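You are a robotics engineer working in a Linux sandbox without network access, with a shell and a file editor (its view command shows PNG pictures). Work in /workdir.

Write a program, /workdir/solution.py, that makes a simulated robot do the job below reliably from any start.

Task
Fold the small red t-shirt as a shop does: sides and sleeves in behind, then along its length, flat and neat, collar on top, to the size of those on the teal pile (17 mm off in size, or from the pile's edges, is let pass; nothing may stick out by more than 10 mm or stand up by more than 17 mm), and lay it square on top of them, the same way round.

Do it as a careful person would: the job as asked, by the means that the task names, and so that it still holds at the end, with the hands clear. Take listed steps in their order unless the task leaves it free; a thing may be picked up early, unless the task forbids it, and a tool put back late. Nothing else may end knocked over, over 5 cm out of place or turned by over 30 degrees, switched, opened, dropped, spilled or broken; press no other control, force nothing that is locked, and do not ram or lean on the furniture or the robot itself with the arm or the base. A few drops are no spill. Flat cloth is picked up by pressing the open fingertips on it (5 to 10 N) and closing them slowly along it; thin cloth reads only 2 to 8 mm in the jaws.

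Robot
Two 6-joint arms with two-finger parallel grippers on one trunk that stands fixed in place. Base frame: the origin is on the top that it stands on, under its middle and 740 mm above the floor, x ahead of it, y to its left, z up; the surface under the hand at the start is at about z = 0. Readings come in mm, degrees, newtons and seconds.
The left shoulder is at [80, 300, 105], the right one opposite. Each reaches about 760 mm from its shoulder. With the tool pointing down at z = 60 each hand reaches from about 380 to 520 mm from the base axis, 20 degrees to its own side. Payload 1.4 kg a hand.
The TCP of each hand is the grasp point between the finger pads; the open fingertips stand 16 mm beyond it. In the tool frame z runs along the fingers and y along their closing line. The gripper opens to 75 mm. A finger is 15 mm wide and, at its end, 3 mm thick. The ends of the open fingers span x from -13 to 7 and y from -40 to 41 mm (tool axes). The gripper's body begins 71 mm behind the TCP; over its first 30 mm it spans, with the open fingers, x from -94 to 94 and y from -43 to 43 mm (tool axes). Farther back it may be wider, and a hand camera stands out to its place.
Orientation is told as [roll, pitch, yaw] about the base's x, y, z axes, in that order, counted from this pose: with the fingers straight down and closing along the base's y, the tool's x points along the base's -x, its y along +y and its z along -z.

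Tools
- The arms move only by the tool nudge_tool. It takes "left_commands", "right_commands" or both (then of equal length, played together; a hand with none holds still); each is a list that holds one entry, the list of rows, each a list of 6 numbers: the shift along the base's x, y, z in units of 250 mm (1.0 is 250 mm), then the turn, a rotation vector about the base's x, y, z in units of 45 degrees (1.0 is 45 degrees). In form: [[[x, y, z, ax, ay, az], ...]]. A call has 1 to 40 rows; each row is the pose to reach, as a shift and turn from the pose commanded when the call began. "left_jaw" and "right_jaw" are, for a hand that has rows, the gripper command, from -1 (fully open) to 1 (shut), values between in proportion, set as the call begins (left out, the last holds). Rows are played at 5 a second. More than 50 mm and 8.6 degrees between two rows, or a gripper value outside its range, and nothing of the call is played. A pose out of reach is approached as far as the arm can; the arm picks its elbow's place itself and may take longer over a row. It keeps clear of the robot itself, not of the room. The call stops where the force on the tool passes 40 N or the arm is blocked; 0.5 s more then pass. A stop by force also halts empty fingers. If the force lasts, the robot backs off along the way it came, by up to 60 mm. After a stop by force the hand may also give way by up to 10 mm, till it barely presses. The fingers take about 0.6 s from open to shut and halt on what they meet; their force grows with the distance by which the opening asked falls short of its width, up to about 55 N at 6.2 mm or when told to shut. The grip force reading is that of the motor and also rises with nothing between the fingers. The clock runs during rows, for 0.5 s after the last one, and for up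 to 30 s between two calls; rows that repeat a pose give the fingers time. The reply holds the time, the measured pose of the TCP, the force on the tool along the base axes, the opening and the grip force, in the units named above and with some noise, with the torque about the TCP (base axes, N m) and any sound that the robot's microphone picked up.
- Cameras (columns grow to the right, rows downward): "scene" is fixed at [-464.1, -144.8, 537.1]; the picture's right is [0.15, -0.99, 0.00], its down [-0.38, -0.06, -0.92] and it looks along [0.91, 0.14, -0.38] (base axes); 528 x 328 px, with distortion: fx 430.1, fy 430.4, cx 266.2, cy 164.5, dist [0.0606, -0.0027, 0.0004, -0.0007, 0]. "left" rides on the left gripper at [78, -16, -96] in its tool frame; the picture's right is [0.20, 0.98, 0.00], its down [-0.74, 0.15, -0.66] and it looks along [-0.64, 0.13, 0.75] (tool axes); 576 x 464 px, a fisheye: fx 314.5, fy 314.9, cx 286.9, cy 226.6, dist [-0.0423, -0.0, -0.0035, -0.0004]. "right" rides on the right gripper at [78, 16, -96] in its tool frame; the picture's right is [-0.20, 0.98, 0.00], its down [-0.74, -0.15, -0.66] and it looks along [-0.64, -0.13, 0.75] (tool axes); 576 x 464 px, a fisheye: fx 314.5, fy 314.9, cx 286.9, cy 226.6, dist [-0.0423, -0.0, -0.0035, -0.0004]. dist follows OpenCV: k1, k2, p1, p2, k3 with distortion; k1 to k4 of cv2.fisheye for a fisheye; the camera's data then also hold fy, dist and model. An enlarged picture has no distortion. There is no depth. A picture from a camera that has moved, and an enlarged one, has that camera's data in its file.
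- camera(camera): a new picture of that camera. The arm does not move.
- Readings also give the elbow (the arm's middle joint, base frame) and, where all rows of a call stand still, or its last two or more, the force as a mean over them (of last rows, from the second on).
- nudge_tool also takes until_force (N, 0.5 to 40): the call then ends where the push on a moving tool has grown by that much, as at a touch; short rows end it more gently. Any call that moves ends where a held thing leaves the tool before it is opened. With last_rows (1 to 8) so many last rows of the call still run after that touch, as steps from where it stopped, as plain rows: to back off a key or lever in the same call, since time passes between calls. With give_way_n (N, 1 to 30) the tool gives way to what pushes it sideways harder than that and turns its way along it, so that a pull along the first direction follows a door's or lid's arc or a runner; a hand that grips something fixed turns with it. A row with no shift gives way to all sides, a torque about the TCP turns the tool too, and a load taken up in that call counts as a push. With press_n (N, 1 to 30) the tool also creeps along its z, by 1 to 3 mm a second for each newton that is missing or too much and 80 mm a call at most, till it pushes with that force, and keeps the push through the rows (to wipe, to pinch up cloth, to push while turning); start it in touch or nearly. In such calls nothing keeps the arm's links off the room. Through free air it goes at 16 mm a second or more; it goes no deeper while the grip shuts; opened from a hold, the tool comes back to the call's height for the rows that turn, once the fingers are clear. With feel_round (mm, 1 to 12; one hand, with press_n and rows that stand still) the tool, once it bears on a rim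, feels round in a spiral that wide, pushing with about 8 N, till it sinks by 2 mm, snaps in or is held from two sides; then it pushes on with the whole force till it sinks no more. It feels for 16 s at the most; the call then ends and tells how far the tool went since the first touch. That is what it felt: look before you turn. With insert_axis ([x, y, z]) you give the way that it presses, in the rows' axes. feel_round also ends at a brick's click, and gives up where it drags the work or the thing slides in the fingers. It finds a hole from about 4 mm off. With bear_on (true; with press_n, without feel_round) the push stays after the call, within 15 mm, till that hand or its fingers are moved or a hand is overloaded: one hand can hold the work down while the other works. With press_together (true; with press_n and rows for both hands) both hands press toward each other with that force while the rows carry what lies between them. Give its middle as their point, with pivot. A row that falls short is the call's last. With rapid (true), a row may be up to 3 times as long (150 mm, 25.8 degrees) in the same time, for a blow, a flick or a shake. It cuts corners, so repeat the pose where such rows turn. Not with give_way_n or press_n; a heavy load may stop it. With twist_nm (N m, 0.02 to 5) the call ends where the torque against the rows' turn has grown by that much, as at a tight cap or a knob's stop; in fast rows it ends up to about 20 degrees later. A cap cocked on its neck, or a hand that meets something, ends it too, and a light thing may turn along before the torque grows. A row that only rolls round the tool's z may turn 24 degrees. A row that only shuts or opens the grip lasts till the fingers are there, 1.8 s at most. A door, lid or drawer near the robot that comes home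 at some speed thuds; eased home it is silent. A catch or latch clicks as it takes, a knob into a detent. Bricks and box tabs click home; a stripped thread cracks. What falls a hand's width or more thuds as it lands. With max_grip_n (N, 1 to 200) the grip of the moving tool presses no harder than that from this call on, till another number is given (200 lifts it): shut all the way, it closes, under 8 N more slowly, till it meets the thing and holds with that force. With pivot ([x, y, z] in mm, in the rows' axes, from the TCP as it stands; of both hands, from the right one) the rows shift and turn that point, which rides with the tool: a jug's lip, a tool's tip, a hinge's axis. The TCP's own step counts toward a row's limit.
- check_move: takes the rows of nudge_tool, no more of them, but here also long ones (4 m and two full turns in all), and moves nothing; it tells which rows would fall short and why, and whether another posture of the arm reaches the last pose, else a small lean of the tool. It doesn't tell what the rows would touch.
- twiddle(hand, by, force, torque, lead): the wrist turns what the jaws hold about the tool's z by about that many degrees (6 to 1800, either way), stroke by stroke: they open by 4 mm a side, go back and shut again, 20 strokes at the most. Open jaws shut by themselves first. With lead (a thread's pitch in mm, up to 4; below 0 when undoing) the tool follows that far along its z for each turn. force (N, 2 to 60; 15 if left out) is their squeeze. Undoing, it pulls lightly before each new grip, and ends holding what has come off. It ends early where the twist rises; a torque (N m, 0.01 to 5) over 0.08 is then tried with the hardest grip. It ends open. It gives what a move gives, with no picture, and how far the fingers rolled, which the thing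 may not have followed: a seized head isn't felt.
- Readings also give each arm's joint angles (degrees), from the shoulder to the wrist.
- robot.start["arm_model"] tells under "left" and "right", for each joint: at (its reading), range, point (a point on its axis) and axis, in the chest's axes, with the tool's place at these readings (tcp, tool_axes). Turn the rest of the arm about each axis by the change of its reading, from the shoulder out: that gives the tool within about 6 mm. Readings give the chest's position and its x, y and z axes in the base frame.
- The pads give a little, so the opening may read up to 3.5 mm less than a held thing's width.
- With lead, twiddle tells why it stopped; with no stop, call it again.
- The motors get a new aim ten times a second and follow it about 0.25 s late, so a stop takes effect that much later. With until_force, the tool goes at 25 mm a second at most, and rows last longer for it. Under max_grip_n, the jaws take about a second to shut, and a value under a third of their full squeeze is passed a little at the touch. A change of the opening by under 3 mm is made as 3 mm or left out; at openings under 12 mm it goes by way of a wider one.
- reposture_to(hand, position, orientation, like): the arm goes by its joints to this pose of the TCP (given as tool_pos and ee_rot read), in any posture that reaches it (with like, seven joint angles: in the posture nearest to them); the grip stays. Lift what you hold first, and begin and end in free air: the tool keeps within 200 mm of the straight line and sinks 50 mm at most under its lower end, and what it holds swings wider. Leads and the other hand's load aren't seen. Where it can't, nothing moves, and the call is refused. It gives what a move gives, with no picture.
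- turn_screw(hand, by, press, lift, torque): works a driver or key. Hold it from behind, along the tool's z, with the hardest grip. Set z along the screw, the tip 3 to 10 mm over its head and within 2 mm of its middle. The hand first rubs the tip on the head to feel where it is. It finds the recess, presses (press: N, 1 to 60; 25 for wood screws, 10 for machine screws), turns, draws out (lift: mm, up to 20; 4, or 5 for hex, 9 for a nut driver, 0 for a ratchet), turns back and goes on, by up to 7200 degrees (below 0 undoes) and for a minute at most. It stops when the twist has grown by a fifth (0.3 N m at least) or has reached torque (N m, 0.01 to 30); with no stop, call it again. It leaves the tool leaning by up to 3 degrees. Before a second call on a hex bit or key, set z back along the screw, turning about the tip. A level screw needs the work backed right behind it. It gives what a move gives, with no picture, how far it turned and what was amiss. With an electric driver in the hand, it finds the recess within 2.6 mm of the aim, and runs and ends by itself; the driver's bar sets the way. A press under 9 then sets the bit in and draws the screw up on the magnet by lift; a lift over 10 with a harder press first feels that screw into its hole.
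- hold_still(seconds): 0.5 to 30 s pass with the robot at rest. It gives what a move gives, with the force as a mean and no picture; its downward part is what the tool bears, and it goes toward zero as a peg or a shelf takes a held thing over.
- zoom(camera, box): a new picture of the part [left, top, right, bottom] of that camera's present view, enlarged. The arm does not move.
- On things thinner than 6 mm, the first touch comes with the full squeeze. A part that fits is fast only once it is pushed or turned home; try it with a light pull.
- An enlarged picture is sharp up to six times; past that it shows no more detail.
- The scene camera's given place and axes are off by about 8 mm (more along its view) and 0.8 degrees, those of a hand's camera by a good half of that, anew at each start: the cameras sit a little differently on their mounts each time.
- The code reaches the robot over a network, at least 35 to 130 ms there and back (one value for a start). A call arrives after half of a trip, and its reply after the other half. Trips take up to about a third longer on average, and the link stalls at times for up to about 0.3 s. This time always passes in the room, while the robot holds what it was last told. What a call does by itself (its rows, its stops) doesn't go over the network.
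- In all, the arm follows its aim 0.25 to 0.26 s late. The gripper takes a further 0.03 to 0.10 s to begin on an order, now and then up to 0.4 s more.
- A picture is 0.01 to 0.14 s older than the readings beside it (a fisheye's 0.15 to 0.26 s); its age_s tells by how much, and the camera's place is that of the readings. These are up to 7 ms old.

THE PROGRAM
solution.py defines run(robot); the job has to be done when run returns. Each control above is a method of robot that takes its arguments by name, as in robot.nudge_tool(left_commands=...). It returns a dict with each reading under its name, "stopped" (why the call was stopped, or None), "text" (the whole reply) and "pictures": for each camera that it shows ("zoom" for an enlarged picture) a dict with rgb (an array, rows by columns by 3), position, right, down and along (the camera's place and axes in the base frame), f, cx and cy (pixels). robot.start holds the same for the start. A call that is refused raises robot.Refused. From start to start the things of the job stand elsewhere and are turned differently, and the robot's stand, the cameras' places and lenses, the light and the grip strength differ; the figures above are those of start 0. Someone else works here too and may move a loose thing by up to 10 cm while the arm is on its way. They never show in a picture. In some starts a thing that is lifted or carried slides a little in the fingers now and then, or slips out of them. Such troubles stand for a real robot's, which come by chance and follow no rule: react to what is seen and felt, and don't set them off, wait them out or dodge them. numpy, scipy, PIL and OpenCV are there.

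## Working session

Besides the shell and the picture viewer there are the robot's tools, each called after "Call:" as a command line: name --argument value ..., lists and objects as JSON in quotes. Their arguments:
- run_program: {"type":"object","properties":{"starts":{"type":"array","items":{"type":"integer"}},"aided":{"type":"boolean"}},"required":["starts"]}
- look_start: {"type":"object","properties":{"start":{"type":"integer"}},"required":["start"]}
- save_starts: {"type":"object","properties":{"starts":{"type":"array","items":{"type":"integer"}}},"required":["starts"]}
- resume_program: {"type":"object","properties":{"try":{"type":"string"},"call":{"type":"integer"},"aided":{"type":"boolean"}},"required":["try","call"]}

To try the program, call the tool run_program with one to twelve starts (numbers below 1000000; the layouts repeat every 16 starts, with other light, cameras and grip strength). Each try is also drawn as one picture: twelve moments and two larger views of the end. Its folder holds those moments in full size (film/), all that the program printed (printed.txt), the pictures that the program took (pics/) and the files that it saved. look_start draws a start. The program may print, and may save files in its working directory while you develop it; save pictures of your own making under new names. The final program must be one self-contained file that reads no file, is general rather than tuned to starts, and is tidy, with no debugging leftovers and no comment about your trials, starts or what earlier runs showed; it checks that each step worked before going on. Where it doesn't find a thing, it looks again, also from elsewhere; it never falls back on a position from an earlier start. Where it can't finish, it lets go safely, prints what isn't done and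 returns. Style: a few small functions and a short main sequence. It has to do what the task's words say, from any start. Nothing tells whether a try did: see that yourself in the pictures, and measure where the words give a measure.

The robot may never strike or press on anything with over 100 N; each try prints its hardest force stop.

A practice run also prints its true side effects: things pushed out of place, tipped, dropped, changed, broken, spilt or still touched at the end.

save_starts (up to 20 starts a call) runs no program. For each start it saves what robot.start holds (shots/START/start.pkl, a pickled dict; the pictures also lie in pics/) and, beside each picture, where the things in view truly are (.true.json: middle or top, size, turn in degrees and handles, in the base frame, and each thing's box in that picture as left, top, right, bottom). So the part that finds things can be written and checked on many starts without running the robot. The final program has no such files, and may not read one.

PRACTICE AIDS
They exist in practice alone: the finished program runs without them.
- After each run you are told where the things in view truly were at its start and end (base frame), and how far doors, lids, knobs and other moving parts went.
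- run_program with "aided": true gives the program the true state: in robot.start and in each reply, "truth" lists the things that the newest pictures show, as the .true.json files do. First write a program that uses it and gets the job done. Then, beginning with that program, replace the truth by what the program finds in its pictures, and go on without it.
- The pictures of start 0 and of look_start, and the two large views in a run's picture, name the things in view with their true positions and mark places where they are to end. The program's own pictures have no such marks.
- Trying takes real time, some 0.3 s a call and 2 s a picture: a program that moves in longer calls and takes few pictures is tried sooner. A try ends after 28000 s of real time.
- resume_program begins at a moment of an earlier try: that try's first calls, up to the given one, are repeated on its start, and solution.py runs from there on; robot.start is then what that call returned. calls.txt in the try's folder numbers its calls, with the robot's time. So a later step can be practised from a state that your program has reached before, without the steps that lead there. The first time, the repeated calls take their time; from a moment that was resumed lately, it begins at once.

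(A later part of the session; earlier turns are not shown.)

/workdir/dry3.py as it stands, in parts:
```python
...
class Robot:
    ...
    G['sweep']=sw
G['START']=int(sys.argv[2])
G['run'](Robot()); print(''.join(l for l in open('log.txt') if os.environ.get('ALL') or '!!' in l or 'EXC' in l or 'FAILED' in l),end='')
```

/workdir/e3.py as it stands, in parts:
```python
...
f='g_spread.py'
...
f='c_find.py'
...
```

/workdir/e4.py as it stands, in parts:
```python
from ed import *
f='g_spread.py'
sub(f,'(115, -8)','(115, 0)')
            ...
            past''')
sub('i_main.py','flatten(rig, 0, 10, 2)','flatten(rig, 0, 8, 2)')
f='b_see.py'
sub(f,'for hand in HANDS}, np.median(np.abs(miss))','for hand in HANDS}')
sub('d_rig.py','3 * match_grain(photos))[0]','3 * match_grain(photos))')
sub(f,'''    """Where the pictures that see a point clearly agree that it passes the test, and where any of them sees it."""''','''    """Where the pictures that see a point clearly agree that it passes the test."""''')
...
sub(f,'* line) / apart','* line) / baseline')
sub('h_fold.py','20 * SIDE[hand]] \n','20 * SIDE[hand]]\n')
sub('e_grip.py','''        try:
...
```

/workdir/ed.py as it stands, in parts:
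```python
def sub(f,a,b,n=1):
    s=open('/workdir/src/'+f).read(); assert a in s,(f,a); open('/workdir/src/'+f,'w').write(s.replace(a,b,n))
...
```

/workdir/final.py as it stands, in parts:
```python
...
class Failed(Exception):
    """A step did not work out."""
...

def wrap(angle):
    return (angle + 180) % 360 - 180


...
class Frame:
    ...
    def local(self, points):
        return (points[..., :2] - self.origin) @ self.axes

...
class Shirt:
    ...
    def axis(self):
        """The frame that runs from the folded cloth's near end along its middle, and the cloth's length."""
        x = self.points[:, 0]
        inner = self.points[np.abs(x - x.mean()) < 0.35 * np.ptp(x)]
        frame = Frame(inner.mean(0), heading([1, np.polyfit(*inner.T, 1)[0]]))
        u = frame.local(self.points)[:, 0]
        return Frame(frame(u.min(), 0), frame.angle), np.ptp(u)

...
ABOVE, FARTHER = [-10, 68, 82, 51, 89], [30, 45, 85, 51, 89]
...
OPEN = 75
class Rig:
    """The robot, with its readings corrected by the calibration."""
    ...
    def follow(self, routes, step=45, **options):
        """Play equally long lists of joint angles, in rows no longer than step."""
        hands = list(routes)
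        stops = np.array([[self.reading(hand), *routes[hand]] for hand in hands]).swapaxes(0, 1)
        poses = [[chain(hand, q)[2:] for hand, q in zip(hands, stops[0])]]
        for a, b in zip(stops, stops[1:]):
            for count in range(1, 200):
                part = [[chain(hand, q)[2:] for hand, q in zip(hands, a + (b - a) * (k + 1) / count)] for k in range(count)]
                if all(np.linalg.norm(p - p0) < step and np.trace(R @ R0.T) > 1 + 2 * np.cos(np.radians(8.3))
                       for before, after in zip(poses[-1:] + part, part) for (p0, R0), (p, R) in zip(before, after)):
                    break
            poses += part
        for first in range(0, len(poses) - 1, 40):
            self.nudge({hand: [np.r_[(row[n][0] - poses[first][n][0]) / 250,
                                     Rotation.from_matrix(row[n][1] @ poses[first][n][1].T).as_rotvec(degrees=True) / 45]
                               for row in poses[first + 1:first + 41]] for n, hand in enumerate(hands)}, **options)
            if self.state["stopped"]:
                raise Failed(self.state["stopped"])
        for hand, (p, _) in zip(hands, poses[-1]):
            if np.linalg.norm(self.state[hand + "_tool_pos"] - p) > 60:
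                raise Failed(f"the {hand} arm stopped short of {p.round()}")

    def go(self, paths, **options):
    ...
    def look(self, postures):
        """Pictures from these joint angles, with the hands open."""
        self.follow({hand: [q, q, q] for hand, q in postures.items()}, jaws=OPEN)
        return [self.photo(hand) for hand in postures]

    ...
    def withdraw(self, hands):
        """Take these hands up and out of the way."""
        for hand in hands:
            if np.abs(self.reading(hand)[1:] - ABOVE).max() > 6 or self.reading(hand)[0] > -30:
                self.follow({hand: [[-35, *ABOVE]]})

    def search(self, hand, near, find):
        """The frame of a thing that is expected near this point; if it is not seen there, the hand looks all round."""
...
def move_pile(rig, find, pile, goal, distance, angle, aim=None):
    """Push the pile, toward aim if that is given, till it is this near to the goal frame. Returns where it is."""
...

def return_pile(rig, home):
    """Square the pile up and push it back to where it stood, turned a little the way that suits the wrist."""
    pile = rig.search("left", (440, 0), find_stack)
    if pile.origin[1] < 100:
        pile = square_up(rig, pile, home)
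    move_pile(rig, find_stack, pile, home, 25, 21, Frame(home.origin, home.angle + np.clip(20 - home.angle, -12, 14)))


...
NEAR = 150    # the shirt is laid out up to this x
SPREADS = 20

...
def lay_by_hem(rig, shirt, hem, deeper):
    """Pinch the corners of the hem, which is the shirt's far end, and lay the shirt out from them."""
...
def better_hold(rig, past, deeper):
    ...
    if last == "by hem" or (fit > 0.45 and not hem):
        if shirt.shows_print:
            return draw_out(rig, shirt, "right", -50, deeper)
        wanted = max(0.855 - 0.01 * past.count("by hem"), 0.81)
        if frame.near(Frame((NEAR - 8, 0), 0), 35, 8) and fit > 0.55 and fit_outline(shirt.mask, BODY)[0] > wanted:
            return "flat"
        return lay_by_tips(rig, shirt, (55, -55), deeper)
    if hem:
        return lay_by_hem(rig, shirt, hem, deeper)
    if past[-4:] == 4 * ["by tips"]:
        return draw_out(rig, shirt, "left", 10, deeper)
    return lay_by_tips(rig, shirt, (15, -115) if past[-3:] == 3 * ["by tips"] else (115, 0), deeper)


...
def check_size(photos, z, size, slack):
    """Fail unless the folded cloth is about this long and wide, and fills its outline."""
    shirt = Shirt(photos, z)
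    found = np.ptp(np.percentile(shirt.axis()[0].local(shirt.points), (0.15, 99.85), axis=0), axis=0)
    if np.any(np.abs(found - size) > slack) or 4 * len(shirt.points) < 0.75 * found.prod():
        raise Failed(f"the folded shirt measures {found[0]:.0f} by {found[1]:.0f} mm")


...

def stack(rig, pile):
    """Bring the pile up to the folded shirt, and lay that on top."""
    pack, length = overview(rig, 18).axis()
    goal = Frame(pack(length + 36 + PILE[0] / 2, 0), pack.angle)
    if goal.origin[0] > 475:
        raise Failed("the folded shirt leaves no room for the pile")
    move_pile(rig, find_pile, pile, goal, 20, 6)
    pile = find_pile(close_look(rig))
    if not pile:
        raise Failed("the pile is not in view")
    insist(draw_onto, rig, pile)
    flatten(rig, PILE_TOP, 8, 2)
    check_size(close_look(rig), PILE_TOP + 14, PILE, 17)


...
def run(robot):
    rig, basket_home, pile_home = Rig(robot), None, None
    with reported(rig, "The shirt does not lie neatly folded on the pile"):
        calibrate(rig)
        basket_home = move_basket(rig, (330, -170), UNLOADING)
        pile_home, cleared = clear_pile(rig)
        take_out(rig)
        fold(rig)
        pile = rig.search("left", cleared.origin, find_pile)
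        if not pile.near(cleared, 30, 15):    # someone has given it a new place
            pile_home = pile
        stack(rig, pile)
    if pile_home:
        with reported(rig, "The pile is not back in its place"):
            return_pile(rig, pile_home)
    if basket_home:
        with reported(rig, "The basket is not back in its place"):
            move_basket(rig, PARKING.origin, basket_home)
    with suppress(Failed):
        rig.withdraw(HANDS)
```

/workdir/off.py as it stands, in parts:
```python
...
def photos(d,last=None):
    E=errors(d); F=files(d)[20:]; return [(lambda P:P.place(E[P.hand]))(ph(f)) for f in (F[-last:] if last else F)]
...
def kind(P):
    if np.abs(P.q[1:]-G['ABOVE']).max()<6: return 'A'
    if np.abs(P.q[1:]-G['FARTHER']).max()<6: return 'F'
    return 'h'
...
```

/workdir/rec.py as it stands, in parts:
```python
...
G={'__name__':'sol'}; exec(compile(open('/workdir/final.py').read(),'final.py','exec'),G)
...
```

View /tmp/v.png

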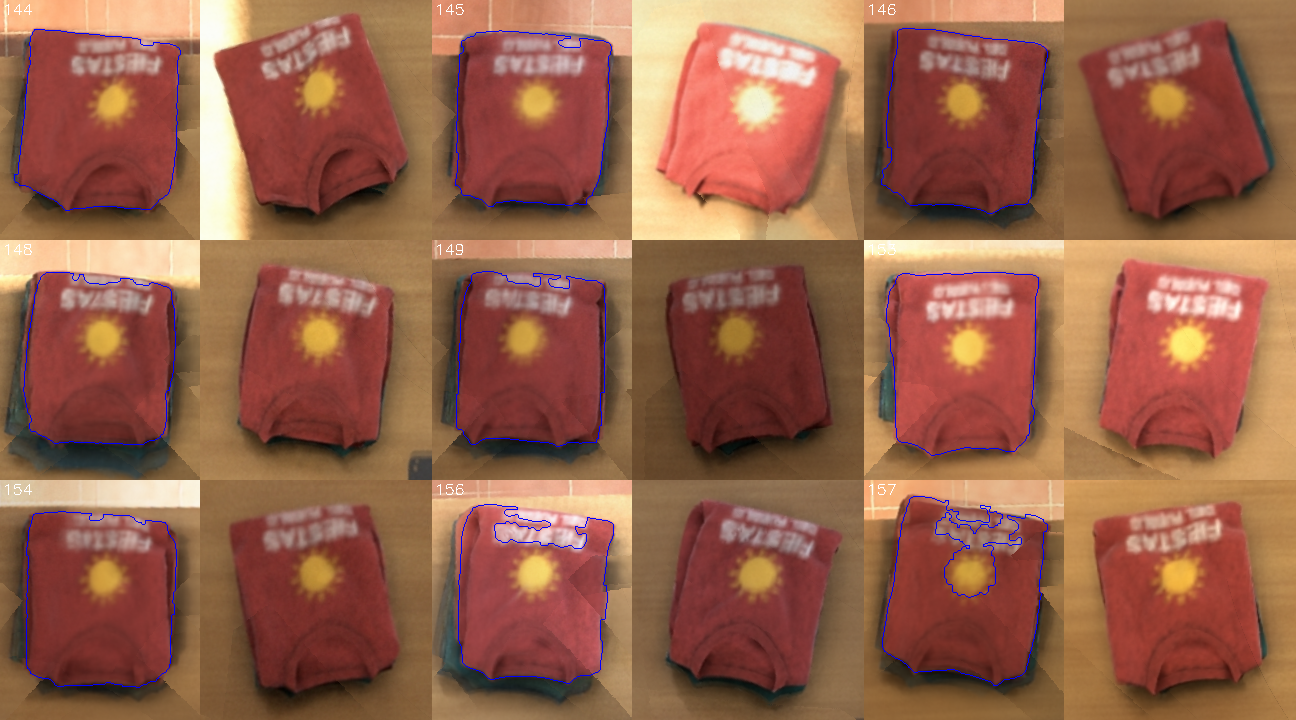

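```bash
cd /workdir && cp -r src old/src040 && cat > /tmp/e.py <<'EOF'
from ed import *
sub('a_arm.py','''def wrap(angle):''','''class FellShort(Failed):
    """An arm came to rest far from its goal, with nothing in its way."""


def wrap(angle):''')
sub('d_rig.py','raise Failed(f"the {hand} arm stopped short of {p.round()}")\n','''raise FellShort(f"the {hand} arm stopped short of {p.round()}")

    def swing(self, routes, **options):
        """The same high above the table, where it is safe to go again if an arm falls short."""
        for _ in range(2):
            with suppress(FellShort):
                return self.follow(routes, **options)
        self.follow(routes, **options)
''')
sub('d_rig.py','self.follow({hand: [q, q, q] for hand, q in postures.items()}, jaws=OPEN)','self.swing({hand: [q, q, q] for hand, q in postures.items()}, jaws=OPEN)')
sub('d_rig.py','self.follow({hand: [[-35, *ABOVE]]})','self.swing({hand: [[-35, *ABOVE]]})')
sub('g_spread.py','SPREADS = 20','SPREADS = 40')
sub('g_spread.py','''        return lay_by_hem(rig, shirt, hem, deeper)
''','''        wider = 8 * (len(past) % 2) * (len(past) > SPREADS / 2)    # after many steps, vary the bite
        return lay_by_hem(rig, shirt, hem, deeper + wider)
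''')
sub('h_fold.py','''    if np.any(np.abs(found - size) > slack) or 4 * len(shirt.points) < 0.75 * found.prod():''','''    area = cv2.contourArea(cv2.convexHull(shirt.points.astype(np.float32)))
    if np.any(np.abs(found - size) > slack) or area < 0.8 * found.prod():''')
sub('h_fold.py','and fills its outline.','and square.')
sub('f_things.py','def return_pile(rig, home):','def return_pile(rig, home, find):')
sub('f_things.py','pile = rig.search("left", (440, 0), find_stack)','pile = rig.search("left", (440, 0), find)')
sub('f_things.py','move_pile(rig, find_stack, pile, home, 25','move_pile(rig, find, pile, home, 25')
sub('i_main.py','rig, basket_home, pile_home = Rig(robot), None, None','rig, basket_home, pile_home, find = Rig(robot), None, None, find_pile')
sub('i_main.py','''        stack(rig, pile)
''','''        find = find_stack
        stack(rig, pile)
''')
sub('i_main.py','return_pile(rig, pile_home)','return_pile(rig, pile_home, find)')
EOF
PYTHONPATH=. python3 /tmp/e.py && ./build.sh && diff final040.py final.py | grep '^[<>]' | cut -c1-140
cat > o9.py <<'EOF'
from off import *
class R: pass
for s in sys.argv[1:]:
    d=glob.glob('runs/0*_start'+s)[-1]; P=photos(d,112); k=''.join(kind(p) for p in P); h=k.rfind('hhhhhh'); i=k.rfind('FF')+2; j=k[:h-8].rfind('FF')+2; out=[]
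    jobs=[(P[j-6:j],20,(221,189),(20,17)),(P[i-6:i],56,G['PILE'],17)]
    for n in range(j-12):
        if k[n:n+6]=='AAAAFF' and np.ptp(G['Shirt'](P[n:n+6],12).points[:,0])>350: jobs.append((P[n:n+6],12,G['STRIP'],(35,22))); break
    for a in jobs:
        sh=G['Shirt'](*a[:2]); f=np.ptp(np.percentile(sh.axis()[0].local(sh.points),(.15,99.85),axis=0),axis=0)
        try: G['check_size'](*a); r='ok'
        except G['Failed'] as e: r='FAIL'
        out.append(f"{r} {cv2.contourArea(cv2.convexHull(sh.points.astype(np.float32)))/f.prod():.2f}")
    print(s,*out,sep=' | ')
EOF
(python3 o9.py 144 145 146 148 149 133 134 > /tmp/oa & python3 o9.py 153 154 156 157 138 141 143 >/tmp/ob; wait); cat /tmp/oa /tmp/ob
```

```text
> class FellShort(Failed):
>     """An arm came to rest far from its goal, with nothing in its way."""
> 
> 
<                 raise Failed(f"the {hand} arm stopped short of {p.round()}")
>                 raise FellShort(f"the {hand} arm stopped short of {p.round()}")
> 
>     def swing(self, routes, **options):
>         """The same high above the table, where it is safe to go again if an arm falls short."""
>         for _ in range(2):
>             with suppress(FellShort):
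>                 return self.follow(routes, **options)
>         self.follow(routes, **options)
<         self.follow({hand: [q, q, q] for hand, q in postures.items()}, jaws=OPEN)
>         self.swing({hand: [q, q, q] for hand, q in postures.items()}, jaws=OPEN)
<                 self.follow({hand: [[-35, *ABOVE]]})
>                 self.swing({hand: [[-35, *ABOVE]]})
< def return_pile(rig, home):
> def return_pile(rig, home, find):
<     pile = rig.search("left", (440, 0), find_stack)
>     pile = rig.search("left", (440, 0), find)
<     move_pile(rig, find_stack, pile, home, 25, 21, Frame(home.origin, home.angle + np.clip(20 - home.angle, -12, 14)))
>     move_pile(rig, find, pile, home, 25, 21, Frame(home.origin, home.angle + np.clip(20 - home.angle, -12, 14)))
< SPREADS = 20
> SPREADS = 40
<         return lay_by_hem(rig, shirt, hem, deeper)
>         wider = 8 * (len(past) % 2) * (len(past) > SPREADS / 2)    # after many steps, vary the bite
>         return lay_by_hem(rig, shirt, hem, deeper + wider)
<     """Fail unless the folded cloth is about this long and wide, and fills its outline."""
>     """Fail unless the folded cloth is about this long and wide, and square."""
<     if np.any(np.abs(found - size) > slack) or 4 * len(shirt.points) < 0.75 * found.prod():
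>     area = cv2.contourArea(cv2.convexHull(shirt.points.astype(np.float32)))
>     if np.any(np.abs(found - size) > slack) or area < 0.8 * found.prod():
<     rig, basket_home, pile_home = Rig(robot), None, None
>     rig, basket_home, pile_home, find = Rig(robot), None, None, find_pile
>         find = find_stack
<             return_pile(rig, pile_home)
>             return_pile(rig, pile_home, find)
144 | ok 0.97 | ok 0.96 | ok 0.96
145 | ok 0.92 | ok 0.97 | ok 0.96
146 | ok 0.94 | ok 0.99 | ok 0.97
148 | ok 0.94 | ok 0.95 | ok 0.95
149 | ok 0.97 | ok 0.98 | ok 0.98
133 | ok 0.96 | ok 0.97 | ok 0.97
134 | ok 0.97 | ok 0.97 | ok 0.99
153 | ok 0.92 | ok 0.95 | ok 0.97
154 | ok 0.96 | ok 0.96 | ok 0.97
156 | ok 0.93 | ok 0.93 | ok 0.97
157 | ok 0.94 | ok 0.93 | ok 0.98
138 | ok 0.94 | ok 0.96 | ok 0.96
141 | ok 0.94 | ok 0.96 | ok 0.98
143 | ok 0.97 | ok 0.95 | ok 0.96
```

```bash
cd /workdir && python3 - <<'EOF'
s=open('dry3.py').read()
s=s.replace("G['START']=int(sys.argv[2])","""if os.environ.get('SHORT'):
    _nt=Robot.nudge_tool; K=[0]
    def nt(s,**k):
        r=_nt(s,**k)
        import inspect
        if any(f.function=='swing' for f in inspect.stack(0)):
            K[0]+=1
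            if K[0]%7==0 and 'left_commands' in k: r['left_tool_pos']=list(np.array(r['left_tool_pos'])+[70,0,0]); print('short')
        return r
    Robot.nudge_tool=nt
if os.environ.get('NOFOLD'):
    def nofold(rig): raise G['Failed']('test')
    G['fold']=nofold
G['START']=int(sys.argv[2])""")
open('dry4.py','w').write(s)
EOF
(SHORT=1 python3 dry4.py 8 4 | grep -v '!!low\|tilts' | sort | uniq -c > /tmp/d1; tail -1 /tmp/dry4_start0/log.txt | cut -c1-70 >> /tmp/d1 ) & (NOFOLD=1 python3 dry4.py 8 1 | grep -v '!!low' | cut -c1-100 > /tmp/d2; tail -1 /tmp/dry1_start0/log.txt | cut -c1-70 >> /tmp/d2); wait; cat /tmp/d1; echo --; cat /tmp/d2; cmp final.py solution.py && echo same; grep -n 'note(\|open(\|import \|truth\|time\.' solution.py; grep -n '#' solution.py | grep -v -- '-----' | sed 's/.*# /# /' | cut -c1-110
```

```text
     15 short
#474 t=983 real 0/30 move_basket/search/look_at/swing n=6 | r 365,-342
--
The shirt does not lie neatly folded on the pile: test
  !! 90 290,379,-29 to 320,459,-12 roll -112,-113 tilts 0,0 side 1
   FAILED JOB The shirt does not lie neatly folded on the pile test
  !! -90 320,459,-12 to 300,377,-15 roll 37,43 tilts 0,0 side 0
#77 t=178 real 0/5 withdraw/swing n=3 | r 366,-334,428 48,28,-97 F0,0,
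same
5:from contextlib import contextmanager, suppress
7:import cv2
8:import numpy as np
9:from scipy.spatial.transform import Rotation
# degrees per N m of gravity load
# backlash that this load takes up
# the TCP's height with the fingertips on the table
# u from the hem to the collar, v to the left of that
# the u at which the sleeves begin
# a pushed pile turns by a degree in so many mm
# the shirt is laid out up to this x
# after many steps, vary the bite
# the x to which the hem is drawn, so that the shoulders lie on the table
# between the lines along which the sides are folded
# as after a slip
# someone has given it a new place
```

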